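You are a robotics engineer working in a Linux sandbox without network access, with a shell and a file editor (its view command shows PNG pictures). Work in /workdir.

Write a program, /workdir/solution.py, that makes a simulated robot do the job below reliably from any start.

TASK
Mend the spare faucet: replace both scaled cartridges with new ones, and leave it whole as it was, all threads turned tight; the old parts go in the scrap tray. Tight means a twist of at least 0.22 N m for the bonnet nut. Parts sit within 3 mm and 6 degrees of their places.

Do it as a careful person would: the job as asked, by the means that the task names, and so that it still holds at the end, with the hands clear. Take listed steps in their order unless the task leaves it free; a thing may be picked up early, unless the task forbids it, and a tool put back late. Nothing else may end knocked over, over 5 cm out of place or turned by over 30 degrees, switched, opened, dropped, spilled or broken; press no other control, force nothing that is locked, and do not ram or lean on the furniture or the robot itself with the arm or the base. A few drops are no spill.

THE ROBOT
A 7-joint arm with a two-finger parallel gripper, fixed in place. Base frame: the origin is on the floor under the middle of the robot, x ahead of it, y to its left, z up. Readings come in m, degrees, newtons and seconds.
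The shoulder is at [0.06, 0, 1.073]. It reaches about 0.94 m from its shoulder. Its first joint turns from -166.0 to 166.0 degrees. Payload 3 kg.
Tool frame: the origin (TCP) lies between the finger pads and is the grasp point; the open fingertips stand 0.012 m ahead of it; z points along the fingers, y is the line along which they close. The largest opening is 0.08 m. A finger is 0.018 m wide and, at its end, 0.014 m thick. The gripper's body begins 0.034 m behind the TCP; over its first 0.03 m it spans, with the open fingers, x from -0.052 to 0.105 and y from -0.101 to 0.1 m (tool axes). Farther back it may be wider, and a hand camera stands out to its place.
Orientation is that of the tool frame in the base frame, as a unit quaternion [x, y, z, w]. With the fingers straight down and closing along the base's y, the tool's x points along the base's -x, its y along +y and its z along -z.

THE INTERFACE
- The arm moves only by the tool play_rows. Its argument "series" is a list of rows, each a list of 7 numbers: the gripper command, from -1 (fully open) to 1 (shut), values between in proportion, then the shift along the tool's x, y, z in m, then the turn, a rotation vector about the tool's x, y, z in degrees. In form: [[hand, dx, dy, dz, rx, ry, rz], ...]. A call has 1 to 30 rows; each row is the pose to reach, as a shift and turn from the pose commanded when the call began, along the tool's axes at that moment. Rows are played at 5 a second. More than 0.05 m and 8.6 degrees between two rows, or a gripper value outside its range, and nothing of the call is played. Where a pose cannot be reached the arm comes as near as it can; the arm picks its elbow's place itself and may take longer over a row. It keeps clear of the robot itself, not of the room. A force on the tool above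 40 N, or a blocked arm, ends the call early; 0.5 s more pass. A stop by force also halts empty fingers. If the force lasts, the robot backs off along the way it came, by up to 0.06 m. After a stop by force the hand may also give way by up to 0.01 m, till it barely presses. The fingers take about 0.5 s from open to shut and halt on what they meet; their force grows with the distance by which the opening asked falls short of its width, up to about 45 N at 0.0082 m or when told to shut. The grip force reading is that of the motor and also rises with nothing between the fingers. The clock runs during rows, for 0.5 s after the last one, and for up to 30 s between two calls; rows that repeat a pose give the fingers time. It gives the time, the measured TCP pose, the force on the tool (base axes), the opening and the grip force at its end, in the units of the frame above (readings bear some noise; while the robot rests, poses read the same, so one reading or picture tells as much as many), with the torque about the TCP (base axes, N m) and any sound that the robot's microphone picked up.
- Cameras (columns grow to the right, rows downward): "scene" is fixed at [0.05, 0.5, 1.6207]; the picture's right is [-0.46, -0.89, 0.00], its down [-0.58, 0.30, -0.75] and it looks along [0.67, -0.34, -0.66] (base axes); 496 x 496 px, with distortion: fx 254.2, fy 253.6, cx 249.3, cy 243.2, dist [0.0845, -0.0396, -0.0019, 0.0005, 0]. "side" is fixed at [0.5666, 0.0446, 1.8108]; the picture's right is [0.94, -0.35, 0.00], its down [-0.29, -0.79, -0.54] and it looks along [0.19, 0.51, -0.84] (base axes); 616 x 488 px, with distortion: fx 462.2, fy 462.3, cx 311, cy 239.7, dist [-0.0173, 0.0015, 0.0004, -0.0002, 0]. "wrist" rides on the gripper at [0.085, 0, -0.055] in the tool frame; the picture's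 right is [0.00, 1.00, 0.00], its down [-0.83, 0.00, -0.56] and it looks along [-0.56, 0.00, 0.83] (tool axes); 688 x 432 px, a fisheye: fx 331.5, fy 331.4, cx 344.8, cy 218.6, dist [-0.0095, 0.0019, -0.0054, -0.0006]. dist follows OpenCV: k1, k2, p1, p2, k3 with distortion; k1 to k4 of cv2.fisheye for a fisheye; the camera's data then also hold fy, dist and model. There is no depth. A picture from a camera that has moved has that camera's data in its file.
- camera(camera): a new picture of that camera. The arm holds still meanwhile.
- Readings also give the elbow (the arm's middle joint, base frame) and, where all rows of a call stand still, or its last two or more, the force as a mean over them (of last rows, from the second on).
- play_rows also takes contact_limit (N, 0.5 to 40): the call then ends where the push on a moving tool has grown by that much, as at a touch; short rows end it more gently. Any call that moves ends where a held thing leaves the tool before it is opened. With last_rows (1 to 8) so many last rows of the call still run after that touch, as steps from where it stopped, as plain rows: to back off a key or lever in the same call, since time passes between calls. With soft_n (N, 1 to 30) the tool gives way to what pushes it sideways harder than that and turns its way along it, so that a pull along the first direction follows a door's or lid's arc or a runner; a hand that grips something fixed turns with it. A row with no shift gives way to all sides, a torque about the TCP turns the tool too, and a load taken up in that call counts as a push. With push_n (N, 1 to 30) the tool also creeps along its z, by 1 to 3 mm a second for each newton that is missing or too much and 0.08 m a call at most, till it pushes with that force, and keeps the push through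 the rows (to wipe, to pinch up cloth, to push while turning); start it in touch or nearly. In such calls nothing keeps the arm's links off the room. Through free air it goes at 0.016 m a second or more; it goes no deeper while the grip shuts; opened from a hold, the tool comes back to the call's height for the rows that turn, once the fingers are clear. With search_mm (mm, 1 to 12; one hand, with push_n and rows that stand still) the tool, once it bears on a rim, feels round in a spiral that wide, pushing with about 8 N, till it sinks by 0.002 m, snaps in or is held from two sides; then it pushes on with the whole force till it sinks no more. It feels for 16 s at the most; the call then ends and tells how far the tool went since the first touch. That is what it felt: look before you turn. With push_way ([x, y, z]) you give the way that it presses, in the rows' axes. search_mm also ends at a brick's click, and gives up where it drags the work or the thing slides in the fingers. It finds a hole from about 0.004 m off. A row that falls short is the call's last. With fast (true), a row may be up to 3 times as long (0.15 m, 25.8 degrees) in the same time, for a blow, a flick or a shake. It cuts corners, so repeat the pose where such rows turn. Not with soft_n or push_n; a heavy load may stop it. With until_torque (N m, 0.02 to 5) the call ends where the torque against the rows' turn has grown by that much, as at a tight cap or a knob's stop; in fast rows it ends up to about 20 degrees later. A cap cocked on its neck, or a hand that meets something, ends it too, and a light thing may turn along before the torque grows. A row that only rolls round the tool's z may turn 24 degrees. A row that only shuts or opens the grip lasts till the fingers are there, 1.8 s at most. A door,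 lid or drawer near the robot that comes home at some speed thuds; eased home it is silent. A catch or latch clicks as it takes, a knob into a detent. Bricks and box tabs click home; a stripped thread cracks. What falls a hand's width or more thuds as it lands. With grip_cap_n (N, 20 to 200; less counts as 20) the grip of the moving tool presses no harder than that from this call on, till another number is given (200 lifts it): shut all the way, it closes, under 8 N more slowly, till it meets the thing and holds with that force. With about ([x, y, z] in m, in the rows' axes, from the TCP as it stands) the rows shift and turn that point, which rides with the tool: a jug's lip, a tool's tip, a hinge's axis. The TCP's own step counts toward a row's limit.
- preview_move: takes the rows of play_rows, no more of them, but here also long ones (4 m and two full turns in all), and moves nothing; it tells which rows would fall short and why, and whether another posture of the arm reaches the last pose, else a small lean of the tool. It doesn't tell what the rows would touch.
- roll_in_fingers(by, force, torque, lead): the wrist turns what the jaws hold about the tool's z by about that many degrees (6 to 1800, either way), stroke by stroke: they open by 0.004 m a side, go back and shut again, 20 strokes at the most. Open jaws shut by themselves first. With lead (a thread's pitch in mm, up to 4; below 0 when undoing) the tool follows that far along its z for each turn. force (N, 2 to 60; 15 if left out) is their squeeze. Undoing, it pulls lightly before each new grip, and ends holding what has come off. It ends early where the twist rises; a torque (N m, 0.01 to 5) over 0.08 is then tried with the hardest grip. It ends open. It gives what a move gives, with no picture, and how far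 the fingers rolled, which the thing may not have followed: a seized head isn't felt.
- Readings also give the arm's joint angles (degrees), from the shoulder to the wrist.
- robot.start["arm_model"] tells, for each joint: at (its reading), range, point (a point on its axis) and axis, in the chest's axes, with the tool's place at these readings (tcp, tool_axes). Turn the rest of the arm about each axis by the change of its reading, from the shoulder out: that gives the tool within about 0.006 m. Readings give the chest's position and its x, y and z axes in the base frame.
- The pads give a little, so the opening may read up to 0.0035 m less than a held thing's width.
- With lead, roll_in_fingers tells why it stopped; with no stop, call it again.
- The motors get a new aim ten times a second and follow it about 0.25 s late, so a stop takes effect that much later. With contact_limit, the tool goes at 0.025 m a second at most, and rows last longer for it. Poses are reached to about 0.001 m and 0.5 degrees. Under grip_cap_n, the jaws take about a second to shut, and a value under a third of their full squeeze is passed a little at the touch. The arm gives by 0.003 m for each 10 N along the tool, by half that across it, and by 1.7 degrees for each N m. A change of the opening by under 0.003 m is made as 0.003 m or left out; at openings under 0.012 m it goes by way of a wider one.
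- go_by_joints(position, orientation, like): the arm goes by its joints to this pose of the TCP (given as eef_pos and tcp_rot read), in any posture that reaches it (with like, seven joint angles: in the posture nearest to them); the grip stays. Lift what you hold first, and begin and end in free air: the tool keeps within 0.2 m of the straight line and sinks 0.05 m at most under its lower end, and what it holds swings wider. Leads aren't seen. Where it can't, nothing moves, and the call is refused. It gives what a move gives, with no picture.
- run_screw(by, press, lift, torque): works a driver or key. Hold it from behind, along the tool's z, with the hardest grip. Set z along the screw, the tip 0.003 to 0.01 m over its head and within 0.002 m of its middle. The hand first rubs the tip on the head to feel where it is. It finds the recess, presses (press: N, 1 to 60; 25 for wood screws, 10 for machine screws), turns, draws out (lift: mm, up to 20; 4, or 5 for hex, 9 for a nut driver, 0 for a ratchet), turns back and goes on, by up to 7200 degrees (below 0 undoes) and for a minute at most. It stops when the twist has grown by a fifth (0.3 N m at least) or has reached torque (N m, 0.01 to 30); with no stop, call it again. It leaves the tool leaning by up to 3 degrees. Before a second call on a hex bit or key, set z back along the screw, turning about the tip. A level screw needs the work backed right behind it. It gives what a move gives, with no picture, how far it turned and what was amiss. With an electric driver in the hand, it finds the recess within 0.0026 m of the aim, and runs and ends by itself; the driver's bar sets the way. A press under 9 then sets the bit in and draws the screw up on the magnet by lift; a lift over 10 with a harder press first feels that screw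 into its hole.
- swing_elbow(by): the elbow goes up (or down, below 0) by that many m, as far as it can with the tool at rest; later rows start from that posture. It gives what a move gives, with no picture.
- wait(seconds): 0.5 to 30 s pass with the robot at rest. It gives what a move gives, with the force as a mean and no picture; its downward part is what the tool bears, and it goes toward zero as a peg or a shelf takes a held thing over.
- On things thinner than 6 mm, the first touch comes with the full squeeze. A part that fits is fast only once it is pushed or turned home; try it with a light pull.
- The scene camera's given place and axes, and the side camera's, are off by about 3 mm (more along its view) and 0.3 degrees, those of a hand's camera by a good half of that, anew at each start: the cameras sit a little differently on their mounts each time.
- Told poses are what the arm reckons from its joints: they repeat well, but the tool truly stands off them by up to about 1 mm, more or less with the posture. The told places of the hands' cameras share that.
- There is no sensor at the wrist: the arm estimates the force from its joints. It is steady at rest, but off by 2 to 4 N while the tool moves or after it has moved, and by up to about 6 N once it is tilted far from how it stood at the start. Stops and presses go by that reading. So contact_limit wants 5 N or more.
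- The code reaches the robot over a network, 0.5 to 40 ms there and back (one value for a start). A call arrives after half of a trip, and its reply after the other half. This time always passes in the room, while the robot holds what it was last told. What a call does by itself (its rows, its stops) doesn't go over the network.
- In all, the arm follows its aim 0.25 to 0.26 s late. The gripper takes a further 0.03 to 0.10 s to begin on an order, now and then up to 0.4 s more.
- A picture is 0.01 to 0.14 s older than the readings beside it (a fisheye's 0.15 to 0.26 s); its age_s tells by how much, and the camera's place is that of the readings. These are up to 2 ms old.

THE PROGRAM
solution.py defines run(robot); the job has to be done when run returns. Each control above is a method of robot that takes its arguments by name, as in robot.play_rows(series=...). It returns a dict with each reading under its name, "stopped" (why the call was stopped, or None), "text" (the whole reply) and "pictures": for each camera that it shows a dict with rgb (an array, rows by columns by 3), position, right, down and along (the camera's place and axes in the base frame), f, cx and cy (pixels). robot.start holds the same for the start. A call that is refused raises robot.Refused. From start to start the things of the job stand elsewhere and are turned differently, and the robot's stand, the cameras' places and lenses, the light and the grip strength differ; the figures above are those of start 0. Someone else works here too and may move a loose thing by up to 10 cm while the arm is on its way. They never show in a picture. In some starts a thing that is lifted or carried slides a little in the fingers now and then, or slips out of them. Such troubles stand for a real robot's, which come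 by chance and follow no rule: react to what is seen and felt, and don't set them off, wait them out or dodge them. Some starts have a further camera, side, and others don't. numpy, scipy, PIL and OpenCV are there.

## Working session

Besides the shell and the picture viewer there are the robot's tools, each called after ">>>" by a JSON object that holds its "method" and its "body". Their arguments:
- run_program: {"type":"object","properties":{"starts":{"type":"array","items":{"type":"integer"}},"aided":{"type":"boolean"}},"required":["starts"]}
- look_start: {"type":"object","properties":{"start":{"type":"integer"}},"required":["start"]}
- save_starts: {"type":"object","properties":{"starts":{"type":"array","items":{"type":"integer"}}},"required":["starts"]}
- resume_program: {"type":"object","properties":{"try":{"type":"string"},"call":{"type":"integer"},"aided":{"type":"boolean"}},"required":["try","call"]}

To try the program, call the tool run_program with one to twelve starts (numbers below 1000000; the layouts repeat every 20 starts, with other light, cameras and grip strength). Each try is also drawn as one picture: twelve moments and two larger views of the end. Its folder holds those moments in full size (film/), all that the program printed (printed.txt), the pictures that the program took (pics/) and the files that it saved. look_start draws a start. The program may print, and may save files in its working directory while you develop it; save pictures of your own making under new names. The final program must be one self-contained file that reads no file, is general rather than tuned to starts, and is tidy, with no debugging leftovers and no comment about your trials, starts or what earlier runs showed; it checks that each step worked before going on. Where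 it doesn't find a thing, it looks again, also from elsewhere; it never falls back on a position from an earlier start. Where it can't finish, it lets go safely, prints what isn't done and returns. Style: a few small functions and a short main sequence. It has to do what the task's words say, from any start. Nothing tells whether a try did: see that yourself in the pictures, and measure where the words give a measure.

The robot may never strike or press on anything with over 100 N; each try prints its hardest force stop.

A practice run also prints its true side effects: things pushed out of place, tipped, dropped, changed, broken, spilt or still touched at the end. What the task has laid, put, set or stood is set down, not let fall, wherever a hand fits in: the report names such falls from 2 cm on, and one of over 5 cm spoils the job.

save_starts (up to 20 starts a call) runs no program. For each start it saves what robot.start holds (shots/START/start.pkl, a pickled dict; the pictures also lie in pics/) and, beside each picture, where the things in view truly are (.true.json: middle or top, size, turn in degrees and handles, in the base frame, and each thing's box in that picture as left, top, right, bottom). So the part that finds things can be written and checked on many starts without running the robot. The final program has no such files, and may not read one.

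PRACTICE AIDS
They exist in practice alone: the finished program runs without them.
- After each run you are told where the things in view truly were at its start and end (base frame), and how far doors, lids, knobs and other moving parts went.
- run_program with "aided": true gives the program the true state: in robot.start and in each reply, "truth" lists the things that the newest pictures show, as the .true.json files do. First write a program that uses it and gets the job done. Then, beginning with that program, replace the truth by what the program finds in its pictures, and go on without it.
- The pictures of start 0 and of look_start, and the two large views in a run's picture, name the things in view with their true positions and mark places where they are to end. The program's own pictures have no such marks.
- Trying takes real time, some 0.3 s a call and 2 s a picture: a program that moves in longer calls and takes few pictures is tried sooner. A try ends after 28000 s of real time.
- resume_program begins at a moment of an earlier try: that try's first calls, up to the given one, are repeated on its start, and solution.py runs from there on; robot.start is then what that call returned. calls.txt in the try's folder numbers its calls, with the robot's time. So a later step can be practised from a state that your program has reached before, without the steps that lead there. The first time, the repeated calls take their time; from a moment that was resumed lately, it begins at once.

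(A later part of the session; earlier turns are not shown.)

```bash
cd /workdir; cat src/d_stereo.py src/e_chart.py src/f_bench.py
```

```text
def past_the_hand(view, points):
    """Whether the wrist camera sees these points, clear of the open fingers and the picture's border."""
    x, y, z = np.moveaxis((points - view.eye) @ view.axes.T, -1, 0)
    between = (np.abs(x) < 0.2 * z) & (y < 0.5 * z) | (np.abs(x) > 1.1 * z) & (y < 0.45 * z)
    return ((y < 0.25 * z) | between) & (y > -0.72 * z) & (np.hypot(x, y) < 1.55 * z)


def texture_from_above(view, slopes):
    """The picture's fine texture as a camera looking straight down would see it, and where it is valid."""
    points = view.eye + np.dstack([slopes, -np.ones(slopes.shape[:2])])
    grey = np.log(view.read(view.rgb.mean(2), view.project(points)) + 8)
    fine = cv2.GaussianBlur(grey, (0, 0), 0.8) - cv2.GaussianBlur(grey, (0, 0), 2.5)
    valid = cv2.erode(past_the_hand(view, points).astype(np.float32), np.ones((7, 7)))
    return np.dstack([valid * fine / np.sqrt(cv2.GaussianBlur(fine ** 2, (0, 0), 2.5) + 0.008 ** 2), valid])


def surface_points(views, focal=160):
    """Points on the things in view, by stereo between pictures taken side by side at one height."""
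    us, vs = np.arange(-0.4, 1.8, 1 / focal), span(1.6, 1 / focal)
    slopes = grid(us, vs).reshape(len(us), len(vs), 2)
    textures = [texture_from_above(view, slopes) for view in views]
    clouds = []
    for view, texture in zip(views, textures):
        others = np.argsort([np.linalg.norm(other.eye - view.eye) for other in views])[1:5]
        best, depth = np.zeros((2, len(us), len(vs)), np.float32)
        for nearness in np.arange(0.7, 9, 0.05):
            total = 0
            for k in others:
                shift = (views[k].eye - view.eye) * nearness * focal
                total = total + cv2.warpAffine(textures[k], np.array([[1, 0, shift[1]], [0, 1, shift[0]]]), best.shape[::-1])
            alike = cv2.GaussianBlur(texture[..., 0] * total[..., 0] / np.maximum(total[..., 1], 1.9), (0, 0), 2.5)
            depth[alike > best] = 1 / nearness
            best = np.maximum(best, alike)
        sure = (best > 0.4) & (np.abs(texture[..., 0]) > 0.4)
        clouds.append(view.eye + np.c_[slopes[sure], -np.ones(sure.sum())] * depth[sure][:, None])
    points = np.vstack(clouds)
    votes = sum(cKDTree(cloud).query(points, distance_upper_bound=0.004)[0] < 1 for cloud in clouds)
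    return points[votes >= 3]


# ------------------------------------------------- the counter, seen from above

CELL = 0.0025
XS, YS = np.arange(0, 1.15, CELL), np.arange(-1.1, 1.1, CELL)
PLACES = grid(XS, YS).reshape(len(XS), len(YS), 2).astype(np.float32)


def cells(points):
    return (np.clip(np.rint(points[..., 0] / CELL), 0, len(XS) - 1).astype(int),
            np.clip(np.rint((points[..., 1] - YS[0]) / CELL), 0, len(YS) - 1).astype(int))


def disc(radius):
    steps = span(radius, CELL)
    return (np.hypot(steps, steps[:, None]) <= radius + CELL / 2).astype(np.uint8)


def depth_inside(mask):
    return cv2.distanceTransform(mask.astype(np.uint8), cv2.DIST_L2, 5) * CELL


def relief(bars):
    """A height chart of bars with round ends, each given as its two ends, its radius and its top."""
    chart = np.zeros(PLACES.shape[:2], np.float32)
    for start, end, radius, top in sorted(bars, key=lambda bar: bar[3]):
        start, end = [tuple(map(int, cells(p)[::-1])) for p in (start, end)]
        cv2.line(chart, start, end, float(top), int(round(2 * radius / CELL)))
    return chart


def level_view(view, height):
    """The picture laid on the chart at one height, as grey and chroma; nan where it shows nothing."""
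    points = np.dstack([PLACES, np.full(PLACES.shape[:2], height, np.float32)])
    layers = view.read(np.dstack([np.log(view.rgb.mean(2) + 2), view.chroma]), view.project(points))
    return np.where(past_the_hand(view, points)[..., None], layers, np.nan)


def clutter_chart(points, floor):
    """The heights of what stands on the counter, without specks and thin streaks."""
    chart = np.zeros(PLACES.shape[:2], np.float32)
    np.maximum.at(chart, cells(points), points[:, 2] - floor)
    chart = cv2.morphologyEx(cv2.medianBlur(chart, 5), cv2.MORPH_OPEN, disc(0.005))
    for height, least in ((0.14, 100), (0.05, 45)):
        _, labels, stats, _ = cv2.connectedComponentsWithStats((chart > height).astype(np.uint8))
        chart = np.where((stats[:, cv2.CC_STAT_AREA] < least)[labels], np.minimum(chart, height / 2), chart)
    return chart * (chart > 0.006)


class Panel:
    """The instruction board: a thin sheet that leans back over a narrower stand."""
    LENGTH, DEPTH, INSET = 0.315, 0.175, 0.045

    def __init__(self, points, views, beside, floor):
        """Fit a plane to the points, and its near edge to the pictures."""
        corners = np.random.default_rng(0).choice(points, (200, 3))
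        normals = unit(np.cross(corners[:, 1] - corners[:, 0], corners[:, 2] - corners[:, 0]))
        flat = (np.abs(points @ normals.T - (corners[:, 0] * normals).sum(1)) < 0.004) & normals.any(1)
        points = points[flat[:, flat.sum(0).argmax()]]
        middle = points.mean(0)
        normal = np.linalg.svd(points - middle, full_matrices=False)[2][2]
        normal, across = normal * np.sign(normal[2]), unit(np.cross(UP, normal))
        across, up = across * np.sign(across @ (middle - beside)), square_to(UP, normal)
        corner = middle + across * np.percentile((points - middle) @ across, 1) - up * (middle[2] - floor) / up[2]

        def edges(shifts):
            low, high = corner + shifts[:, :2] @ [across, normal], corner + shifts[:, 2:] @ [across, normal] + 0.22 * up
            return np.linspace(low, high, 40, axis=1)

        def score(shifts):
            lines = [view.project(edges(shifts)) for view in views]
            return sum(agreement(view, line, unit(np.gradient(line, axis=1))).mean(1) for view, line in zip(views, lines))
        shifts = np.tile(grid(span(0.016, 0.001), span(0.008, 0.001)), 2)
        edge = edges(climb(score, shifts[score(shifts).argmax()], [0.001] * 4)[0][None])[0]
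        self.corner, self.across, self.up = edge[0], across, square_to(edge[-1] - edge[0], across)
        self.normal = square_to(UP, self.up)

    def local(self, points):
        """How far points lie in from the edge, up along the sheet, in front of it and behind its foot."""
        axes = np.array([self.across, self.up, self.normal, square_to(self.up, UP)])
        return np.moveaxis((points - self.corner) @ axes.T, -1, 0)

    def distance(self, points):
        inside, up, front, behind = self.local(points)
        sheet = np.sqrt(np.minimum(inside, 0) ** 2 + np.maximum(up - self.LENGTH, 0) ** 2 + front ** 2)
        return np.minimum(sheet, np.maximum.reduce([self.INSET - inside, front, behind - self.DEPTH, up - self.LENGTH]))

    def sidestep(self, points):
        """The shift away from the edge after which each set of points can rise straight up."""
        inside, up, front, behind = self.local(points)
        under = (front < 0.012) & (up < self.LENGTH + 0.012) & (behind < self.DEPTH + 0.012)
        return -np.where(under, inside + 0.012, 0).clip(0).max(-1)[..., None] * self.across


def bare_chart(views, floor, sample):
    """Where several pictures show the same plain surface as most of the sample cells."""
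    votes = 0
    for view in views:
        layers = level_view(view, floor)
        known = sample & np.isfinite(layers[..., 0])
        if known.sum() > 500:
            grey, red, blue = np.moveaxis(layers - np.median(layers[known], 0), -1, 0)
            slope = np.hypot(*np.gradient(cv2.GaussianBlur(grey, (3, 3), 0)))
            votes = votes + ((np.hypot(red, blue) < 0.11) & (np.abs(grey + 0.1) < 0.5) & (slope < 0.035))
    return votes >= 3


def tray_chart(views, floor):
    """The cells of the largest orange patch."""
    seen = sum(has_tint(level_view(view, floor + 0.012)[..., 1:], ORANGE).astype(int) for view in views)
    mask = cv2.morphologyEx((seen >= len(views) / 2).astype(np.uint8), cv2.MORPH_OPEN, disc(0.008))
    _, labels, stats, _ = cv2.connectedComponentsWithStats(mask)
    areas = np.r_[0, stats[1:, cv2.CC_STAT_AREA]] * CELL ** 2
    if areas.max() < 0.004:
        raise Trouble("the scrap tray is not to be seen")
    return labels == areas.argmax()


# ------------------------------------------------------ room for the hand

MARGINS = (0.002, 0.006, 0.011, 0.018)
ROOM_WORTH = np.array([-99, 0, 1.8, 2.6, 2.8])
HOVER = 0.028
LEANS = range(-30, 70, 5)
GAPE = 0.013            # how much wider than a part the fingers open
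LOWEST_GRIP = 0.0185    # at which leaning fingers keep off the counter
CAMERA = np.array([0.085, 0.0, -0.055])


def box(x, y, z):
    """Points on the faces of a box, given in mm."""
    points = grid(*[np.linspace(low, high, int(np.ceil((high - low) / step)) + 1)
                    for (low, high), step in zip((x, y, z), (9, 9, 20))])
    return MM * points[((points == points.min(0)) | (points == points.max(0))).any(1)]


def ball(radius, count):
    """Points on the lower half of a ball."""
    down, turn = np.arange(0.5, count) / count, 2.4 * np.arange(count)
    out = np.sqrt(1 - down ** 2)
    return radius * np.c_[out * np.cos(turn), out * np.sin(turn), -down]


HAND = np.vstack([box((-22, 22), (-102, 102), (-54, -34)), box((-32, 32), (-102, 102), (-90, -62)),
                  box((-54, -20), (-25, 25), (-100, -40)), box((68, 108), (-18, 18), (-88, -46)),
                  box((32, 68), (-12, 12), (-88, -64)), *[ball(0.055, 60) * [1, 1, -1] - z * UP for z in (0.14, 0.18, 0.22, 0.27)]])
# Balls that fill the forearm: how far back from the wrist, how far out to its left, and their radius.
FOREARM_BALLS = ((0, 0, 0.065), (0.06, 0, 0.065), (0.12, 0, 0.065), (0.18, 0, 0.065),
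                 (0, 0.075, 0.065), (0.07, 0.08, 0.05), (0.13, 0.06, 0.055))


def hand_points(poses, opening, load=np.zeros((0, 3))):
    """Points on the fingers, their load, the hand, the wrist and the forearm, for many poses."""
    half = opening / 2 / MM
    finger = np.vstack([box((-10, 10), (half, half + 14), (-8, 12)), box((-10, 10), (half, half + 26), (-34, -16))])
    axes = hand_axes(poses[:, 3], poses[:, 4])
    hand = poses[:, None, :3] + np.vstack([HAND, load, finger, finger * [1, -1, 1]]) @ np.swapaxes(axes, 1, 2)
    joint, back = wrist(poses)
    left = unit(np.cross(axes[..., 2], back))
    arm = [(joint + far * back + out * left)[:, None] + ball(radius, 50) for far, out, radius in FOREARM_BALLS]
    return np.concatenate([hand, *arm], 1)


@dataclass(eq=False)
class Part:
    """A part at rest: standing (tilt 0), lying (90) or upside down (180)."""
    shape: Shape
    foot: np.ndarray        # the place that it rests on
    heading: float = 0.0
    tilt: float = 0.0
    yaw: float = None       # of the hand that last held it there
    turned: float = 0.0     # since the start
    missed: tuple = ()      # yaws of the hand at which taking it went wrong
    pieces: tuple = ()      # into which it has come apart

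    @property
    def pose(self):
        return np.r_[self.foot, self.heading, self.tilt]

    @property
    def middle(self):
        return self.foot + self.shape.rise(self.tilt) * UP

    @property
    def bar(self):
        half = pointing(self.heading, self.tilt) * self.shape.length / 2
        return self.middle - half, self.middle + half, self.shape.radius, 2 * self.middle[2] - self.foot[2]

    @property
    def width(self):
        """The most that the fingers may have between them."""
        return 2 * self.shape.radius if self.tilt == 90 else self.shape.width * MM

    @property
    def usual_yaw(self):
        return bearing(self.foot) if self.yaw is None else self.yaw

    def grips(self, leans):
        """The poses in which the hand could take it."""
        shape = self.shape
        if self.tilt != 90:
            return grid(*(self.foot + shape.grip * MM * UP)[:, None], self.usual_yaw + span(300, 5), leans)
        places = [self.foot + (along * MM - shape.length / 2) * pointing(self.heading, 90) for along in (shape.grip, 20)]
        return np.vstack([grid(*(place + max(shape.radius, LOWEST_GRIP) * UP)[:, None], self.heading + span(540, 180), leans)
                          for place in places])


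class Hold:
    """How a part sits in the fingers: its middle in the tool's axes, and the hand's lean at which it is upright."""

    def __init__(self, part, hand):
        self.part, self.shape, self.opening, self.doubtful = part, part.shape, part.width + GAPE, False
        self.middle = (part.middle - hand[:3]) @ hand_axes(*hand[3:]) * [1, 0, 1]
        ahead = part.tilt == 90 and np.cos(np.radians(part.heading - hand[3])) > 0
        self.lean = hand[4] + (-90 if ahead else part.tilt)

    def points(self):
        """Points on the part's two ends, in the tool's axes."""
        end, half = ball(self.shape.radius, 30) * [1, 1, 0], self.shape.length / 2 * UP
        return self.middle + np.vstack([end - half, end + half]) @ hand_axes(0, self.lean)

    def over(self, spots):
        """The hand's poses that have the part resting on spots, each a place with the hand's yaw and lean."""
        reach = self.shape.rise(spots[..., 4:] - self.lean) * UP - hand_axes(spots[..., 3], spots[..., 4]) @ self.middle
        return spots + upright(reach)

    def setting(self):
        """The most upright tilt at which the part can be set down, the hand's lean for it, and how far it then tips."""
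        grip = self.shape.length / 2 - (hand_axes(0, self.lean) @ self.middle)[2]
        tilts = np.array([0, 90, -90, 180])
        leans = np.clip(self.lean - tilts, -31, [66 if grip > 0.04 else 45, 45, 45, 45])
        tips = np.abs(self.lean - tilts - leans)
        best = np.argmin(np.abs(tilts) + 1000 * (tips - (6 if self.shape.slender else 31)).clip(0))
        return tilts[best], leans[best], tips[best]

    def correct(self, view, hand):
        """Take note if the picture clearly shows that the part has slid or swung in the fingers."""
        def middles(slips):
            return hand_axes(hand[3], hand[4] - slips[:, 3]) @ self.middle + slips[:, :3] @ hand_axes(hand[3]).T

        def score(slips):
            tilts = hand[4] - self.lean - slips[:, 3:]
            feet = hand[:3] + middles(slips) - self.shape.rise(tilts) * UP
            return edge_match(self.shape, [view], np.c_[feet, np.full(len(feet), hand[3]), tilts])
        slips = grid(span(0.006, 0.001), [0.0], np.arange(-0.007, 0.022, 0.001), span(21, 3))
        scores, slight = score(slips), np.array([0.0031, 1, 0.0035, 5])
        steps = [0.0005, 0.0005, 0.0005, 1]
        _, unmoved = climb(score, slips[(scores - (np.abs(slips) > slight).any(1)).argmax()], steps, 2)
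        slip, match = climb(score, slips[scores.argmax()], steps)
        say('hang', self.shape.name, slip * [1000, 1000, 1000, 1], match, unmoved)
        if match > unmoved + 0.12 and (np.abs(slip) > slight).any():
            say('SLID')
            self.middle = middles(slip[None])[0] @ hand_axes(*hand[3:]) * [1, 0, 1]
            self.lean, self.doubtful = self.lean + slip[3], True


class Bench:
    """What stands on the counter, and where."""

    def __init__(self, feet, stations, views):
        """Chart the counter from the knobs' feet and the pictures taken at some stations."""
        self.floor, self.stations, self.views = feet[0, 2] - KNOB.seat * MM, stations, views
        self.parts = [Part(shape, np.r_[foot[:2], self.floor + shape.seat * MM])
                      for foot, trim in zip(feet, TRIMS) for shape in (BOSS, OLD, NUT, trim)]
        self.valves = [part for part in self.parts if part.shape is BOSS]
        away = depth_inside(relief(self.bars(self.parts)) == 0)
        self.around = (away < 0.3) & (np.linalg.norm(PLACES - SHOULDER[:2], axis=2) < 0.96)
        self.bare = bare_chart(views, self.floor, (away > 0.005) & (away < 0.05))
        for _ in self.valves:
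            pose, match = self.best_of(self.standing_spares(views))
            say('spare', pose, match)
            if match < 0.15:
                raise Trouble("a new cartridge is not to be seen")
            self.parts.append(Part(NEW, pose[:3]))
        points = surface_points(views[:HIGH])
        tall = points[(points[:, 2] > self.floor + 0.09) & (np.abs(away[cells(points)] - 0.18) < 0.15)]
        self.panel = Panel(tall, views[:HIGH], self.valves[0].foot, self.floor)
        self.chart(views, points)

    def chart(self, views, points):
        """Chart the tray, and the heights of all that is no part of the job."""
        self.tray = tray_chart(views[:HIGH], self.floor)
        known = depth_inside(relief(self.bars(self.parts)) == 0) < 0.012
        self.clutter = self.floor + np.where(known, 0, clutter_chart(points[self.panel.distance(points) > 0.02], self.floor))

    def places(self, cells, rise):
        """Upright poses, 5 mm apart, on some cells of the chart that no part takes up."""
        places = PLACES[::2, ::2][(cells & (relief([part.bar for part in self.parts]) == 0))[::2, ::2]]
        return upright(np.c_[places, np.full(len(places), self.floor + rise)])

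    def best_of(self, found):
        return max(found, key=lambda item: item[1], default=(None, 0))

    def standing_spares(self, views):
        """Where new cartridges may stand, on the counter or in their holder, as (pose, match)."""
        options = (NEW, self.places(self.around, 0)), (IN_HOLDER, self.places(self.around, HOLDER_FLOOR))
        return [found for look, poses in options for found in search(look, views, poses, tint_match(look, views, poses))]

    def whereabouts(self, part, views, earlier, valve):
        """The pose and match of a missing part: where it was, on the valve, or anywhere the counter looks different."""
        shape, board = part.shape, relief(self.bars([])) > 0
        places = np.vstack([self.places(self.around, 0), self.places(board, BOARD_TOP)])
        places = places[novelty(PROBE, views, earlier, places) > 0.3]
        rests = [(0, 0)] + [(0, 180), *[(heading, 90) for heading in range(0, 360, 15)]] * (shape not in TRIMS)
        poses = np.vstack([places + [0, 0, 0, *rest] for rest in rests])
        found = search(shape, views, poses, novelty(shape, views, earlier, poses), 0.003)
        seats = np.r_[valve.foot[:2], self.floor + shape.seat * MM, 0, 0] + np.outer(np.arange(0, 0.025, 0.002), RISE)
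        found += search(shape, views, seats, np.ones(len(seats)), 0.001)
        found += [fit(self.look_of(part), views, part.pose, 0.004)] * (len(self.stack(part.foot)) == 0)
        found += self.standing_spares(views) if shape is NEW else []
        if shape in TRIMS:
            found = [(pose, match) for pose, match in found if tint_match(shape, views, pose[None]) > 0.5]
        say('found', shape.name, *[np.r_[pose, match] for pose, match in sorted(found, key=lambda item: -item[1])[:4]])
        return self.best_of(found)

    def look_of(self, part):
        raised = abs(part.foot[2] - self.floor - HOLDER_FLOOR) < 0.001
        return IN_HOLDER if part.shape is NEW and raised and not part.tilt else part.shape

    def stack(self, place):
        """The parts at one place, from the bottom up."""
        return [part for part in self.parts if np.linalg.norm((part.foot - place)[:2]) < 0.006]

    def fitted(self, part):
        return not part.tilt and any(other in self.valves for other in self.stack(part.foot))

    def spares(self):
        """The new cartridges that are not fitted yet."""
        return [part for part in self.parts if part.shape is NEW and not self.fitted(part)]

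    def bars(self, parts):
        """The faucet's board, deck and spout, and the given parts."""
        cold, hot = (valve.foot for valve in self.valves)
        along, middle = unit(hot - cold), (hot + cold) / 2
        back = np.cross(along, UP)
        board = [(middle + b * back - 0.114 * along, middle + b * back + 0.114 * along, 0.012, self.floor + 0.03)
                 for b in np.linspace(-0.05, 0.038, 6)]
        return [*board, (cold, hot, 0.03, self.floor + 0.046), (middle, middle, 0.02, self.floor + 0.075),
                (middle, middle - 0.105 * back, 0.013, self.floor + 0.118), *[part.bar for part in parts]]

    def heights(self, parts):
        return np.maximum(self.clutter, relief(self.bars(parts)))

    def apart_from(self, place):
        return [part for part in self.parts if part not in self.stack(place)]

    def room(self, poses, opening, parts):
        """For each pose, how many of the margins the hand keeps among the given parts; 0 if it is out of reach."""
        heights = self.heights(parts)
        charts = [cv2.dilate(heights, disc(margin)) + 0.003 for margin in MARGINS]
        room = np.zeros(len(poses), int)
        tried = np.flatnonzero(reachable(poses))
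        for some in np.array_split(tried, len(tried) // 200 + 1):
            points = hand_points(poses[some], opening)
            i, j = cells(points)
            aside = self.panel.distance(points).min(1)
            room[some] = sum((points[..., 2] > chart[i, j]).all(1) & (aside > margin + 0.003)
                             for chart, margin in zip(charts, MARGINS))
        return room

    def porch(self, poses, opening):
        """The poses, shifted out from under the instruction board."""
        return np.c_[poses[:, :3] + self.panel.sidestep(hand_points(poses, opening)), poses[:, 3:]]

    def access(self, poses, opening, parts):
        """The least room at each pose and on the way out from it."""
        room = self.room(poses, opening, parts)
        some = np.flatnonzero(room)
        raised = poses[some] + 0.04 * RISE
        room[some] = np.min([room[some], *[self.room(p, opening, parts) for p in (raised, self.porch(raised, opening))]], 0)
        return room

    def hidden(self, part, poses):
        """Whether something keeps the wrist camera from seeing a part, from just above each pose."""
        eyes = np.c_[poses[:, :2], np.full(len(poses), part.bar[3] + HOVER)] + hand_axes(poses[:, 3], poses[:, 4]) @ CAMERA
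        sight = np.linspace(eyes, part.middle, 15)
        return (sight[..., 2] < self.heights(self.apart_from(part.foot))[cells(sight)]).any(0)

    def grip_for(self, part, leans=LEANS, among=None):
        """The pose in which the hand takes a part best, and the room that it has."""
        poses = part.grips(leans[1:] if part.tilt else leans)
        room = self.access(poses, part.width + GAPE, among or self.apart_from(part.foot))
        change, lean = np.abs(poses[:, 3:] - [part.usual_yaw, 0]).T
        merit = ROOM_WORTH[room] - change / 200 - 2 * self.hidden(part, poses)
        merit -= 2 * sum(np.abs(poses[:, 3] - yaw) < 30 for yaw in part.missed)
        if part.tilt:
            tilt, _, tip = np.transpose([Hold(part, pose).setting() for pose in poses])
            merit -= np.abs(tilt) / 25 + tip / 20 + lean / 100
        else:
            merit -= lean / 40 + (3 if part.shape is NUT else 0.6) * (lean > 0) + 0.5 * (change > 0) * (part.yaw is not None)
        if among is None: say('grip', part.shape.name, poses[merit.argmax()], room[merit.argmax()])  # DBG
        return poses[merit.argmax()], room[merit.argmax()]

    def spares_to_take(self, valve):
        """The spare to fit at a bare valve, preceded by the other if that has to be set aside first."""
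        spares = sorted(self.spares(), key=lambda part: np.linalg.norm(part.foot - valve.foot))
        if len(spares) == 1:
            return spares
        fixed = [part for part in self.parts if part not in spares]
        later = [*self.valves, Part(TRIM, valve.foot)]
        plans = []
        for first, second in (spares, spares[::-1]):
            now = min(self.grip_for(first)[1], 3)
            plans += [(min(now, self.grip_for(second, among=later)[1]), [first]),
                      (min(now, self.grip_for(second, among=fixed)[1]) - 0.9, [first, second])]
        return max(plans, key=lambda plan: plan[0])[1]

    def stroke_for(self, valve):
        """The lowest yaw and the angle of the widest stroke in which the hand keeps clear at a valve's nut."""
        at = np.r_[valve[:2], self.floor + (NUT.seat + NUT.grip) * MM]
        yaws = bearing(at) + np.arange(-90, 186, 3)
        room = self.room(grid(*at[:, None], yaws, [0]), NUT.width * MM + GAPE, self.apart_from(valve))
        for angle in range(84, 20, -3):
            least = np.lib.stride_tricks.sliding_window_view(room, angle // 3 + 1).min(1)
            if least.max() >= (2 if angle > 40 else 1):
                return yaws[least.argmax()], angle
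        raise Trouble("the hand has no room to turn the nut")

    def free(self):
        """The bare counter."""
        things = cv2.erode(self.clutter, disc(0.005)) > self.floor + 0.012
        return self.bare & ~things & ~self.tray & (relief(self.bars(self.parts)) == 0)

    def needed(self, places, shape):
        """Whether a part at each place would be in the way of the arm when it takes a spare."""
        needed = np.zeros(len(places), bool)
        for spare in self.spares():
            pose, _ = self.grip_for(spare, among=[part for part in self.parts if part.shape in (BOSS, *TRIMS)])
            points = hand_points(pose[None], spare.width + GAPE)[0]
            low = points[points[:, 2] < self.floor + max(shape.length + 0.02, 0.07)]
            needed |= cKDTree(low[:, :2]).query(places)[0] < shape.radius + 0.02
        return needed

    def room_to_set(self, hold, spots):
        """The room for setting a part down and for taking it up in a better hold, for spots by place and yaw."""
        def room(poses):
            return self.access(poses.reshape(-1, 5), hold.opening, self.parts).reshape(poses.shape[:2])
        tilt, lean, _ = hold.setting()
        if not tilt and abs(lean) < 5:
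            return room(hold.over(spots))
        rise = max(hold.shape.radius, LOWEST_GRIP) if tilt % 180 else hold.shape.grip * MM
        again = spots * [1, 1, 1, 1, 0] + [0, 0, rise, 0, -25 if tilt else 0]
        again = np.max([room(again + [0, 0, 0, turn, 0]) for turn in ((-180, 180) if tilt < 0 else (0,))], 0)
        return np.minimum(room(hold.over(spots)), again if tilt % 180 else again.max(1, keepdims=True))

    def spot_for(self, hold, free, near, yaw):
        """A free place for a held part near another, with the yaw and lean of the hand that sets it there."""
        shape, (tilt, lean, _) = hold.shape, hold.setting()
        spare = (depth_inside(free) - np.hypot(shape.radius, shape.length / 2 * (tilt % 180 > 0)))[::3, ::3]
        places, spare = PLACES[::3, ::3][spare > 0.003], spare[spare > 0.003]
        worth = 110 * np.minimum(spare, 0.02) - 14 * np.linalg.norm(places - near[:2], axis=1) - 2 * self.needed(places, shape)
        turns = span(270, 15)
        for picks in np.split(np.argsort(-worth), range(300, len(worth), 300))[:len(worth) and 5]:
            spots = grid(np.zeros(len(picks)), [0], [near[2]], yaw + turns, [lean]).reshape(len(picks), -1, 5)
            spots[..., :2] = places[picks, None]
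            room = self.room_to_set(hold, spots)
            if room.any():
                # Glass is charted lower than it is, so the fingers stay away from low things too.
                aside = hand_axes(spots[..., 3])[..., 1] * (hold.opening / 2 + 0.01)
                fingers = spots[..., :3] + np.array([aside, -aside])
                apart = depth_inside(self.clutter < self.floor + 0.005)[cells(fingers)].min(0).clip(0, 0.04)
                merit = worth[picks, None] + 0.7 * ROOM_WORTH[room] - np.abs(turns) / 150 + 40 * apart
                say('spot', shape.name, spots.reshape(-1, 5)[merit.argmax()], 'room', room.ravel()[merit.argmax()], 'tilt', tilt)
                return spots.reshape(-1, 5)[merit.argmax()]
        raise Trouble(f"there is no free place for the {shape.name}")

    def route(self, start, end, opening, load):
        """A short and low path between two poses on which the hand and its load keep clear."""
        heights = cv2.dilate(self.heights(self.parts), disc(0.008))

        def hazard(path):
            steps = np.vstack([np.linspace(a, b, 2 + int(np.linalg.norm((b - a) / [0.01, 0.01, 0.01, 5, 5])))
                               for a, b in zip([start, *path], path)])
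            points = hand_points(steps, opening, load)
            over, aside = (points[..., 2] - heights[cells(points)]).min(1), self.panel.distance(points).min(1)
            return (0.014 - over).clip(0).sum() + 3 * (0.012 - aside).clip(0).sum() + 0.03 * (~supple(steps)).sum()

        out, back = self.porch(np.array([start, end]), opening)
        inward = np.r_[0.1 * square_to(SHOULDER - (start + end)[:3] / 2, UP), 0, 0]
        turns = [[], [np.r_[out[:3], end[3:]]], [np.r_[back[:3], start[3:]]]]
        turns += [[np.r_[(p + inward)[:3], start[3:]], np.r_[(p + inward)[:3], end[3:]]] for p in (out, back)]
        paths = [(0, [end])]
        for rise in np.arange(0, 0.25, 0.015):
            height = min(start[2], end[2]) + rise
            for vias in turns:
                level = [np.r_[p[:2], max(height, low), p[3:]] for p, low in [(out, start[2]), *[(p, 0) for p in vias], (back, end[2])]]
                paths.append((0.02 + rise + 0.02 * len(vias), [out, *map(within_reach, level), back, end]))
        best = np.inf, None
        for effort, path in sorted(paths, key=lambda item: item[0]):
            if effort < best[0]:
                best = min(best, (effort + 4 * hazard(path), path), key=lambda item: item[0])
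        if hazard(best[1]) > 0.01: say('hazard', hazard(best[1]))  # DBG
        return best[1]
```

```bash
cd /workdir; cat src/g_survey.py src/h_fitter.py src/i_main.py src/dbg.py
```

```text
# --------------------------------------------------------------- the survey

# Along the faucet, behind it and above its knobs (m), and the yaw from square to it.
HIGH = 8
HIGH_VANTAGES = np.array([(a, -0.13 + 0.06 * (i % 2), 0.24, 0) for i, a in enumerate(np.linspace(-0.22, 0.13, HIGH))])
LOW_VANTAGES = np.array([(0.02, -0.02, 0.1, 0), (-0.1, -0.02, 0.1, 90), (-0.03, -0.02, 0.1, 180), (-0.03, -0.03, 0.1, 135)])


def first_sight(arm):
    """Roughly where the knobs are; looks from other places until they show."""
    views = [View(picture) for picture in arm.robot.start["pictures"].values()]
    for turn in (35, 10, 60, -20, -50, None):
        feet, match = find_knobs(views)
        if match > 0.4:
            return feet
        if turn is not None:
            arm.move(np.r_[SHOULDER - 0.45 * hand_axes(turn)[:, 0] + 0.17 * UP, turn, 0])
            views = [arm.look(), arm.look("scene")]
    raise Trouble("the faucet is nowhere to be seen")


def stations_for(feet, vantages):
    along = unit(feet[1] - feet[0])
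    back = np.cross(along, UP)
    yaw = np.degrees(np.arctan2(back[1], back[0]))
    return [within_reach(np.r_[feet.mean(0) + a * along + b * back + (KNOB_HEIGHT + height) * UP, yaw + turn, 0])
            for a, b, height, turn in vantages]


def look_from(arm, stations, move):
    """A picture from each station, reached by a given way of moving."""
    arm.grip(0.08)
    views = []
    for station in stations:
        move(station)
        views.append(arm.look())
    return views


def feel_top(arm, place, force=0):
    """Set the shut fingers on a place and press; gives the height at which they bear."""
    arm.grip(0)
    hover = np.r_[place + (FINGERTIP + 0.012) * UP, arm.yaw, 0]
    arm.settle(hover)
    touched = arm.go(hover - 0.032 * RISE, contact_limit=6)
    if touched and force:
        arm.press(0.012, force)
    height = arm.at[2] - FINGERTIP
    arm.move(hover + 0.005 * RISE)
    if not touched:
        raise Trouble("the fingers felt nothing where a part should be")
    return height


def survey(arm, feet, shift):
    """Calibrate the wrist camera on the knobs and chart the counter."""
    high = stations_for(feet, HIGH_VANTAGES + shift)
    views = look_from(arm, high, arm.move)
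    feet, match = find_knobs(views[3:6])
    if match < 0.4:
        raise Trouble("the knobs are not to be seen from close by")
    low = stations_for(feet, LOW_VANTAGES)
    views += look_from(arm, low, arm.move)
    _, feet = calibrate(views, feet)
    top = feet[0] + KNOB_HEIGHT * UP
    arm.move(np.r_[top + 0.04 * UP, arm.yaw, 0])
    arm.mount, feet = calibrate(views, feet, feel_top(arm, top) - KNOB_HEIGHT)
    say('mount', arm.mount * 1000, feet, match, terr(KNOBS[0], feet[0]), terr(KNOBS[1], feet[1]))
    bench = Bench(feet, np.array(high + low), views)
    globals()['KEEP'] = dict(mount=arm.mount, feet=feet, stations=bench.stations, clutter=bench.clutter.astype(np.float16), bare=bench.bare, tray=bench.tray, new=[p.foot for p in bench.parts[8:]], panel=bench.panel.__dict__)  # DBG
    return bench


def get_bearings(arm):
    """Survey the bench, from other places if something does not show."""
    feet = first_sight(arm)
    for shift in ((0, 0, 0, 0), (0, -0.04, 0.03, 0), (-0.03, 0.05, 0.02, 0)):
        try:
            return survey(arm, feet, shift)
        except Trouble as trouble:
            print(f"Looking again: {trouble}.")
            arm.move(np.r_[arm.at[:2], feet[0, 2] + 0.2, arm.yaw, 0])
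    raise Trouble("the things of the job were not all found")


# ----------------------------------------------------------------- handling

class Fitter:
    """Takes parts, carries them and puts them down or on."""

    def __init__(self, arm, bench):
        self.arm, self.bench, self.hold = arm, bench, None

    @property
    def carrying(self):
        return self.hold is not None and self.hold.part not in self.bench.parts and self.arm.width > 0.004

    def travel(self, pose):
        load = self.hold.points() if self.hold else np.zeros((0, 3))
        self.arm.move(*self.bench.route(self.arm.pose, within_reach(pose), self.arm.width, load))

    def hover_height(self, foot):
        return max(part.bar[3] for part in self.bench.stack(foot)) + HOVER

    def locate(self, part, view):
        """Correct the pose of a part and of those stacked with it; tells whether it was about right."""
        stack = self.bench.stack(part.foot)
        seen = stack[0] if part.shape.slender else part     # a cartridge can lean in its valve
        pose, match = fit(self.bench.look_of(seen), [view], seen.pose, 0.015)
        shift = pose - seen.pose
        say('see', seen.shape.name, pose, 'moved', shift[:2] * 1000, 'match', match, terr(part.shape, pose[:3]))
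        if match < 0.18:
            raise Trouble(f"the {part.shape.name} is not where it was")
        for other in stack:
            other.foot, other.heading = other.foot + shift[:3], other.heading + shift[3]
        return np.linalg.norm(shift[:2]) < 0.005 and abs(shift[3]) < 6

    def grasp(self, part, yaw=None):
        """Look at a part from close by, and shut the fingers on it."""
        arm, shape = self.arm, part.shape
        SPY.tag = 'grasp ' + shape.name  # DBG
        arm.grip(part.width + GAPE)
        for _ in range(3):
            pose, room = self.bench.grip_for(part) if yaw is None else (np.r_[part.foot + shape.grip * MM * UP, yaw, 0], 1)
            if not room:
                raise Trouble(f"the hand has no room at the {shape.name}")
            self.travel(np.r_[pose[:2], self.hover_height(part.foot), pose[3:]])
            before = part.pose
            if self.locate(part, arm.look()):
                break
        pose = pose + part.pose - before
        arm.settle(np.r_[pose[:2], arm.at[2] - 0.008, pose[3:]])
        arm.go(np.r_[pose[:2], arm.at[2] - 0.004, pose[3:]], pose, contact_limit=8)
        if arm.at[2] > pose[2] + 0.003:
            raise Trouble(f"the fingers did not get down to the {shape.name}")
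        arm.grip(0)
        if not shape.width * MM - 0.004 < arm.width < part.width + 0.002:
            raise Trouble(f"the fingers missed the {shape.name}")
        self.hold, part.yaw = Hold(part, arm.pose), pose[3]

    def check_hold(self):
        """See that the part is still in the fingers, and how; gives the picture."""
        if not self.carrying:
            raise Trouble("the part slipped out of the fingers")
        view = self.arm.look()
        say('nominal', self.hold.middle * 1000, self.hold.lean, terr(self.hold.shape, self.arm.at + self.arm.axes @ self.hold.middle - self.hold.shape.length / 2 * UP))
        self.hold.correct(view, self.arm.pose)
        return view

    def unscrew(self, nut):
        """Undo the nut stroke by stroke, until it follows a light pull."""
        arm = self.arm
        yaw, angle = self.bench.stroke_for(nut.foot)
        say('stroke', yaw, angle)
        self.grasp(nut, yaw)
        SPY.tag = 'unscrew'  # DBG
        for turned in range(angle, 1800, angle):
            arm.roll(-angle, -angle * PITCH, step=7 if turned == angle else 22)
            if turned > THREAD - 80:
                height = arm.at[2]
                arm.roll(0, -0.004)
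                if arm.at[2] > height + 0.003:
                    return
                arm.roll(0, 0.004)
            arm.regrip(angle)
        raise Trouble("the nut does not come off")

    def work_loose(self, cartridge):
        """Twist a cartridge to and fro while drawing it up, so that its seals let go before the faucet lifts."""
        arm = self.arm
        yaw, angle = self.bench.stroke_for(cartridge.foot)
        self.grasp(cartridge, yaw)
        SPY.tag = 'loosen'  # DBG
        self.hold.doubtful = cartridge.shape is NEW     # it only comes out again if it went in askew
        clear, half = arm.at[2] + 0.019, min(angle / 2, 22)
        for _ in range(8):
            turns = np.array([half, 2 * half, half, 0] * 4)
            arm.move(np.r_[arm.at, yaw, 0])
            arm.play([[0, 0, 0, -0.0006 * i, 0, 0, -turn] for i, turn in enumerate(turns, 1)], contact_limit=10)
            if arm.at[2] > clear:
                return
        raise Trouble(f"the {cartridge.shape.name} is stuck")

    def take(self, part):
        """Get a part off its place and draw it straight up, clear of what it sat on."""
        arm, fitted = self.arm, self.bench.fitted(part)
        if fitted and part.shape is NUT:
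            self.unscrew(part)
        elif fitted and part.shape.slender:
            self.work_loose(part)
        else:
            self.grasp(part)
        SPY.tag = 'lift ' + part.shape.name  # DBG
        start = arm.pose
        if arm.go(start + 0.012 * RISE, contact_limit=35) or arm.reply["wrist_force"][2] < -10:
            arm.go(start, contact_limit=25)
            raise Trouble(f"the {part.shape.name} is stuck")
        self.bench.parts.remove(part)
        top = max([part.foot[2] + 0.018, *[other.bar[3] for other in self.bench.stack(part.foot)]])
        height = self.hold.over(np.r_[start[:2], top + 0.014, start[3:]])[2]
        arm.move(np.r_[start[:2], height, start[3:]], step=0.015)
        self.check_hold()

    def lower(self, spot, force):
        """Go down until the held part bears; gives how far it is above the spot."""
        arm, pose = self.arm, self.hold.over(spot)
        arm.settle(np.r_[pose[:2], arm.at[2] - 0.012, pose[3:]])
        for _ in range(3):
            before = arm.at[2]
            arm.go(np.r_[pose[:2], before - 0.004, pose[3:]], pose - 0.008 * RISE, contact_limit=force)
            if arm.at[2] < pose[2] + 0.003 or arm.at[2] > before - 0.001 or arm.reply["wrist_force"][2] > force / 2:
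                break
        say('gap', (arm.at - pose[:3]) * 1000)
        return arm.at[2] - pose[2]

    def release(self, foot, tilt=0):
        """Let the held part go, and draw the hand up off it."""
        arm, part = self.arm, self.hold.part
        arm.grip(self.hold.opening)
        part.turned += arm.yaw - part.yaw
        part.foot, part.heading, part.tilt = foot, arm.yaw + 180 * (tilt > 0), abs(tilt)
        self.hold, part.yaw, part.missed = None, arm.yaw, ()
        self.bench.parts.append(part)
        arm.move(np.r_[arm.at[:2], self.hover_height(foot), arm.yaw, arm.lean], step=0.015)

    def set_down(self, free, near):
        """Set the held part on a free place; tries elsewhere if something is in the way."""
        hold = self.hold
        SPY.tag = 'set ' + hold.shape.name  # DBG
        for _ in range(4):
            spot = self.bench.spot_for(hold, free, near, self.arm.yaw)
            self.travel(hold.over(spot) + (HOVER + 0.005) * RISE)
            self.check_hold()
            tilt, spot[4], _ = hold.setting()
            if abs(self.lower(spot, 5)) < 0.006:
                return self.release(spot[:3], tilt)
            self.arm.move(hold.over(spot) + 0.06 * RISE)
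            free = free & (np.linalg.norm(PLACES - spot[:2], axis=2) > 0.025)
        raise Trouble(f"the {hold.shape.name} does not get down to the counter")

    def park(self, valve):
        self.set_down(self.bench.free(), np.r_[valve.foot[:2], self.bench.floor])

    def right(self, valve, suits):
        """Set the held part down and take it again, until it is upright at a lean of the hand that suits."""
        part = self.hold.part
        for _ in range(5):
            if not self.hold.doubtful and suits(self.hold.lean):
                return
            self.park(valve)
            self.take(part)
        raise Trouble(f"the {part.shape.name} does not come upright")

    def scrap(self, valve):
        """Stand the held part in the tray, after a look at where that is now."""
        def tray():
            inside = (depth_inside(bench.tray) > 0.006) & (relief([part.bar for part in bench.parts]) == 0)
            return inside, np.r_[PLACES[bench.tray].mean(0), bench.floor + 0.004]
        bench = self.bench
        self.right(valve, lambda lean: abs(lean) < 17)
        SPY.tag = 'tray'  # DBG
        self.travel(self.hold.over(bench.spot_for(self.hold, *tray(), self.arm.yaw)) + 0.085 * RISE)
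        bench.tray = tray_chart([self.check_hold()], bench.floor)
        say('tray', tray()[1], bench.tray.sum() * CELL ** 2, [t['centre'] for t in true('scrap')])
        self.set_down(*tray())

    def seat_on(self, valve):
        return np.r_[valve.foot[:2], self.bench.floor + self.hold.shape.seat * MM]

    def offer(self, valve, yaw, force, play):
        """Bring the held part over a valve and lower it on, until it is within some play of its seat."""
        arm, hold = self.arm, self.hold
        SPY.tag = 'offer ' + hold.shape.name  # DBG
        for nudge in (0, 0, 0.002, -0.002):
            for _ in range(3):
                self.travel(hold.over(np.r_[valve.foot[:2], self.hover_height(valve.foot), yaw, hold.lean]))
                if self.locate(self.bench.stack(valve.foot)[-1], self.check_hold()):
                    break
            if hold.doubtful:
                raise Trouble(f"the {hold.shape.name} has slid in the fingers")
            spot = np.r_[self.seat_on(valve) + nudge * hand_axes(yaw)[:, 0], yaw, hold.lean]
            if play < self.lower(spot, force) < 0.014 and abs(hold.lean) < 2:
                arm.feel_in()
                say('felt', (arm.pose - hold.over(spot))[:3] * 1000)
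            if arm.at[2] - hold.over(spot)[2] < play:
                return
            arm.move(np.r_[arm.at[:2], hold.over(spot)[2] + 0.05, arm.yaw, arm.lean])
        raise Trouble(f"the {hold.shape.name} does not go on")

    def push_on(self, valve):
        """Set the held part on a valve, turned as it was at the start, and press it home with the fingertips."""
        def grip(lean):
            return self.bench.grip_for(Part(shape, self.seat_on(valve), yaw=part.yaw - part.turned), [lean])
        arm, part, shape = self.arm, self.hold.part, self.hold.shape
        self.right(valve, lambda lean: abs(lean) < 2 or abs(lean) < 32 and grip(lean)[1] >= 2)
        pose, _ = grip(self.hold.lean)
        self.offer(valve, pose[3], 8, 0.0195 if shape is NEW else 0.004)
        SPY.tag = 'push'  # DBG
        if shape is NEW:
            arm.press(arm.at[2] - self.hold.over(np.r_[self.seat_on(valve), pose[3:]])[2], 22)
        self.release(self.seat_on(valve))
        if shape is SLEEVE:
            return
        if abs(arm.lean) > 2:
            self.travel(np.r_[part.foot[:2], self.hover_height(part.foot), self.bench.grip_for(part, [0])[0][3:]])
        top = part.foot + (shape.length + (-0.0005 if shape is NEW else 0.0022)) * UP
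        for force in (30, 33):
            proud = feel_top(arm, top, force) - top[2]
            say('top', shape.name, proud)
            if -0.003 < proud < 0.0015:
                return
        part.foot = part.foot + max(proud, 0) * UP
        raise Trouble(f"the {shape.name} is not home")

    def wind_up(self):
        """Turn on in small steps; tells whether the nut bore the full twist."""
        twists = [0, 0]
        while len(twists) < 10 and min(twists[-2:]) < 0.42 and twists[-1] < 0.6:
            self.arm.roll(2)
            twists.append(self.arm.reply["moment"][2])
            if len(twists) > 4 and max(twists) < 0.25:
                break
        say('wind', np.array(twists[2:]))
        return min(twists[-2:]) >= 0.42 or twists[-1] >= 0.6

    def screw_on(self, valve):
        """Set the held nut on its thread, run it down and tighten it."""
        arm = self.arm
        self.right(valve, lambda lean: abs(lean) < 2)
        yaw, angle = self.bench.stroke_for(valve.foot)
        self.offer(valve, yaw + angle, 6, 0.007)
        SPY.tag = 'screw'  # DBG
        turned, tight = 0, False
        while not tight and turned < 1800:
            if turned:
                arm.regrip(arm.yaw - yaw - angle)
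            start, near = arm.yaw, turned + angle > THREAD - 100
            turn = start - yaw - 12 * near
            stopped = arm.roll(turn, turn * PITCH, step=5 if near else 22, until_torque=0.25 if near else 0.45)
            turned += max(start - arm.yaw, 1)
            tight = stopped and self.wind_up()
        say('turned', turned, arm.reply['moment'])
        self.release(self.seat_on(valve))
        if not tight or turned < THREAD - 360:
            raise Trouble("the nut did not run down its thread")

    # ------------------------------------------------------- after a trouble

    def let_go(self, valve):
        """Get the hand free: park what it carries, or open it and draw it up."""
        arm = self.arm
        if self.carrying:
            return self.park(valve)
        self.hold = None
        arm.grip(max(arm.opening, arm.width + GAPE))
        arm.move(arm.pose + 0.04 * RISE, step=0.015)

    def find(self, part, views, earlier, valve):
        """Put a missing part on the chart where the pictures show it; tells whether they do."""
        bench = self.bench
        pose, match = bench.whereabouts(part, views, earlier, valve)
        if match < (0.35 if part.shape in TRIMS else 0.2):
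            return False
        levels = np.array([bench.floor, bench.floor + HOLDER_FLOOR, bench.floor + part.shape.seat * MM, pose[2]])
        part.foot = np.r_[pose[:2], levels[(np.abs(levels - pose[2]) <= [0.004, 0.002, 0.002, 0]).argmax()]]
        part.heading, part.tilt = pose[3:]
        bench.parts.append(part)
        return True

    def recover(self, part, valve):
        """Get the hand free, look the bench over again and find the part, or its pieces."""
        arm, bench = self.arm, self.bench
        SPY.tag = 'recover'  # DBG
        toward = np.clip(arm.at - bench.stations[-1, :3], -0.1, 0.1) * [1, 1, 0]
        part.missed += (arm.yaw,) * (part in bench.parts)
        self.let_go(valve)
        missing = part.pieces or [part]
        views = look_from(arm, bench.stations, self.travel)
        bench.parts = [other for other in bench.parts if other not in missing]
        if not part.pieces and part.shape in TRIMS and not self.find(part, views, bench.views, valve):
            missing = part.pieces = Part(SLEEVE, part.foot), Part(KNOBS[TRIMS.index(part.shape)], part.foot)
        missing = [lost for lost in missing if lost not in bench.parts and not self.find(lost, views, bench.views, valve)]
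        if missing:
            some = np.flatnonzero(bench.room(bench.stations + upright(toward), 0.08, bench.parts) > 2)
            more = look_from(arm, bench.stations[some] + upright(toward), self.travel)
            missing = [lost for lost in missing if not self.find(lost, more, [bench.views[i] for i in some], valve)]
        if missing:
            raise Trouble(f"the {missing[0].shape.name} is nowhere to be seen")
        bench.chart(views, surface_points(views[:HIGH]))

    def shift(self, part, put, valve):
        """Take a part and put it down or on; after a trouble, find it and try again."""
        for attempt in range(6):
            try:
                if attempt:
                    self.recover(part, valve)
                if part.pieces or part.shape is OLD and self.bench.tray[cells(part.foot)]:
                    break
                self.take(part)
                return put(valve)
            except Trouble as trouble:
                say('TROUBLE', SPY.tag, trouble)
                print(f"Trouble with the {part.shape.name}: {trouble}.")
        else:
            raise Trouble(f"the {part.shape.name} could not be dealt with")
        for piece in part.pieces:
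            self.shift(piece, put, valve)


# ------------------------------------------------------------------ the job

def mend(fitter, valve):
    """Replace the cartridge of one valve, and put that side together again."""
    _, old, nut, trim = fitter.bench.stack(valve.foot)
    fitter.shift(trim, fitter.park, valve)
    fitter.shift(nut, fitter.park, valve)
    fitter.shift(old, fitter.scrap, valve)
    *in_the_way, new = fitter.bench.spares_to_take(valve)
    for spare in in_the_way:
        fitter.shift(spare, fitter.park, valve)
    fitter.shift(new, fitter.push_on, valve)
    fitter.shift(nut, fitter.screw_on, valve)
    fitter.shift(trim, fitter.push_on, valve)


def stand_clear(arm):
    """Set down whatever the fingers still hold, and draw the hand up."""
    if arm.opening == 0 and arm.width > 0.004:
        arm.go(arm.pose - 0.2 * RISE, contact_limit=6)
        arm.grip(arm.width + GAPE)
    arm.go(arm.pose + 0.06 * RISE, contact_limit=10)


def run(robot):
    arm, undone = Arm(robot), ["cold", "hot"]
    try:
        fitter = Fitter(arm, get_bearings(arm))
        for valve in fitter.bench.valves[::-1]:
            mend(fitter, valve)
            undone.pop()
        print("Both cartridges are replaced.")
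    except (Trouble, robot.Refused) as trouble:
        print(f"Not mended: the {' and the '.join(undone)} side, because {trouble}.")
    stand_clear(arm)


# ---- development harness
import pickle, time as _time, traceback
class Spy:
    def __init__(s, robot):
        s._r = robot; s.start = robot.start; s.Refused = robot.Refused; s.shots = []; s.tag = ''; s.truth = robot.start.get('truth', []); s.n = 0; s.last = robot.start
    def camera(s, camera):
        r = s._r.camera(camera=camera); s.n += 1; s.truth = r.get('truth', [])
        s.shots.append(dict(camera=camera, tag=s.tag, call=s.n, truth=s.truth, at=s.last['eef_pos'], rot=s.last['tcp_rot'], width=s.last['grip_width'], time=s.last['time']))
        return r
    def play_rows(s, **kw):
        r = s._r.play_rows(**kw); s.n += 1; s.last = r
        skip = ('stops so far','time','eef_pos','tcp_rot','wrist_force','moment','grip_width','gripper_force','joint','elbow','chest','mean force')
        extra = ' | '.join(l for l in r['text'].split('\n') if not l.startswith(skip))
        extra = extra.replace("; the commanded pose now lies on the row's line, as far along as the tool got", '').replace('the force on the tool changed by as much as was asked', 'TOUCH')
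        ax = Rotation.from_quat(r['tcp_rot']).as_matrix()
        s.log.write(f"{s.n} [{r['time']:.1f}] {s.tag} n={len(kw['series'])} { {k: v for k, v in kw.items() if k != 'series'} or ''} p={r['eef_pos']} yaw={np.degrees(np.arctan2(-ax[0,1], ax[1,1])):.1f} lean={np.degrees(np.arctan2(ax[2,0], -ax[2,2])):.1f} F={r['wrist_force']} Mz={r['moment'][2]} w={r['grip_width']} gf={r['gripper_force']} q4={r['joint angles'][3]} q7={r['joint angles'][6]} {extra}\n")
        return r
    def __getattr__(s, k):
        return getattr(s._r, k)
SPY = None
def say(*a):
    line = f"#{SPY.n} [{SPY.last['time']:.0f}] " + ' '.join(str(np.round(np.array(x, float), 4).tolist()) if isinstance(x, (np.ndarray, float, np.floating)) else str(x) for x in a)
    SPY.log.write('   ' + line + '\n'); SPY.log.flush()
def true(name):
    return [t for t in SPY.truth if name in t['name'] and 'centre' in t]
def terr(shape, foot):
    key = {'new cartridge': 'brass', 'valve body': 'XX'}.get(shape.name, shape.name)
    if 'and sleeve' in key: key = key[:-11]; foot = foot + 0.045 * UP
    ts = true(key)
    if not ts: return ''
    h = .034 if 'knob' in key else shape.length
    t = min(ts, key=lambda t: np.linalg.norm(np.array(t['centre']) - foot))
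    return f"ERR {np.round((foot + h / 2 * UP - t['centre']) * 1000, 1).tolist()} tilt {t.get('tilt')}"
_run = run
def run(robot):
    global SPY
    SPY = Spy(robot); SPY.log = open('log.txt', 'w'); t0 = _time.process_time()
    try: _run(SPY)
    except Exception: print(traceback.format_exc()[-420:]); SPY.log.write(traceback.format_exc())
    SPY.log.close(); pickle.dump(globals().get('KEEP'), open('keep.pkl', 'wb')); pickle.dump(SPY.shots, open('shots.pkl', 'wb')); print('cpu', round(_time.process_time() - t0))
```

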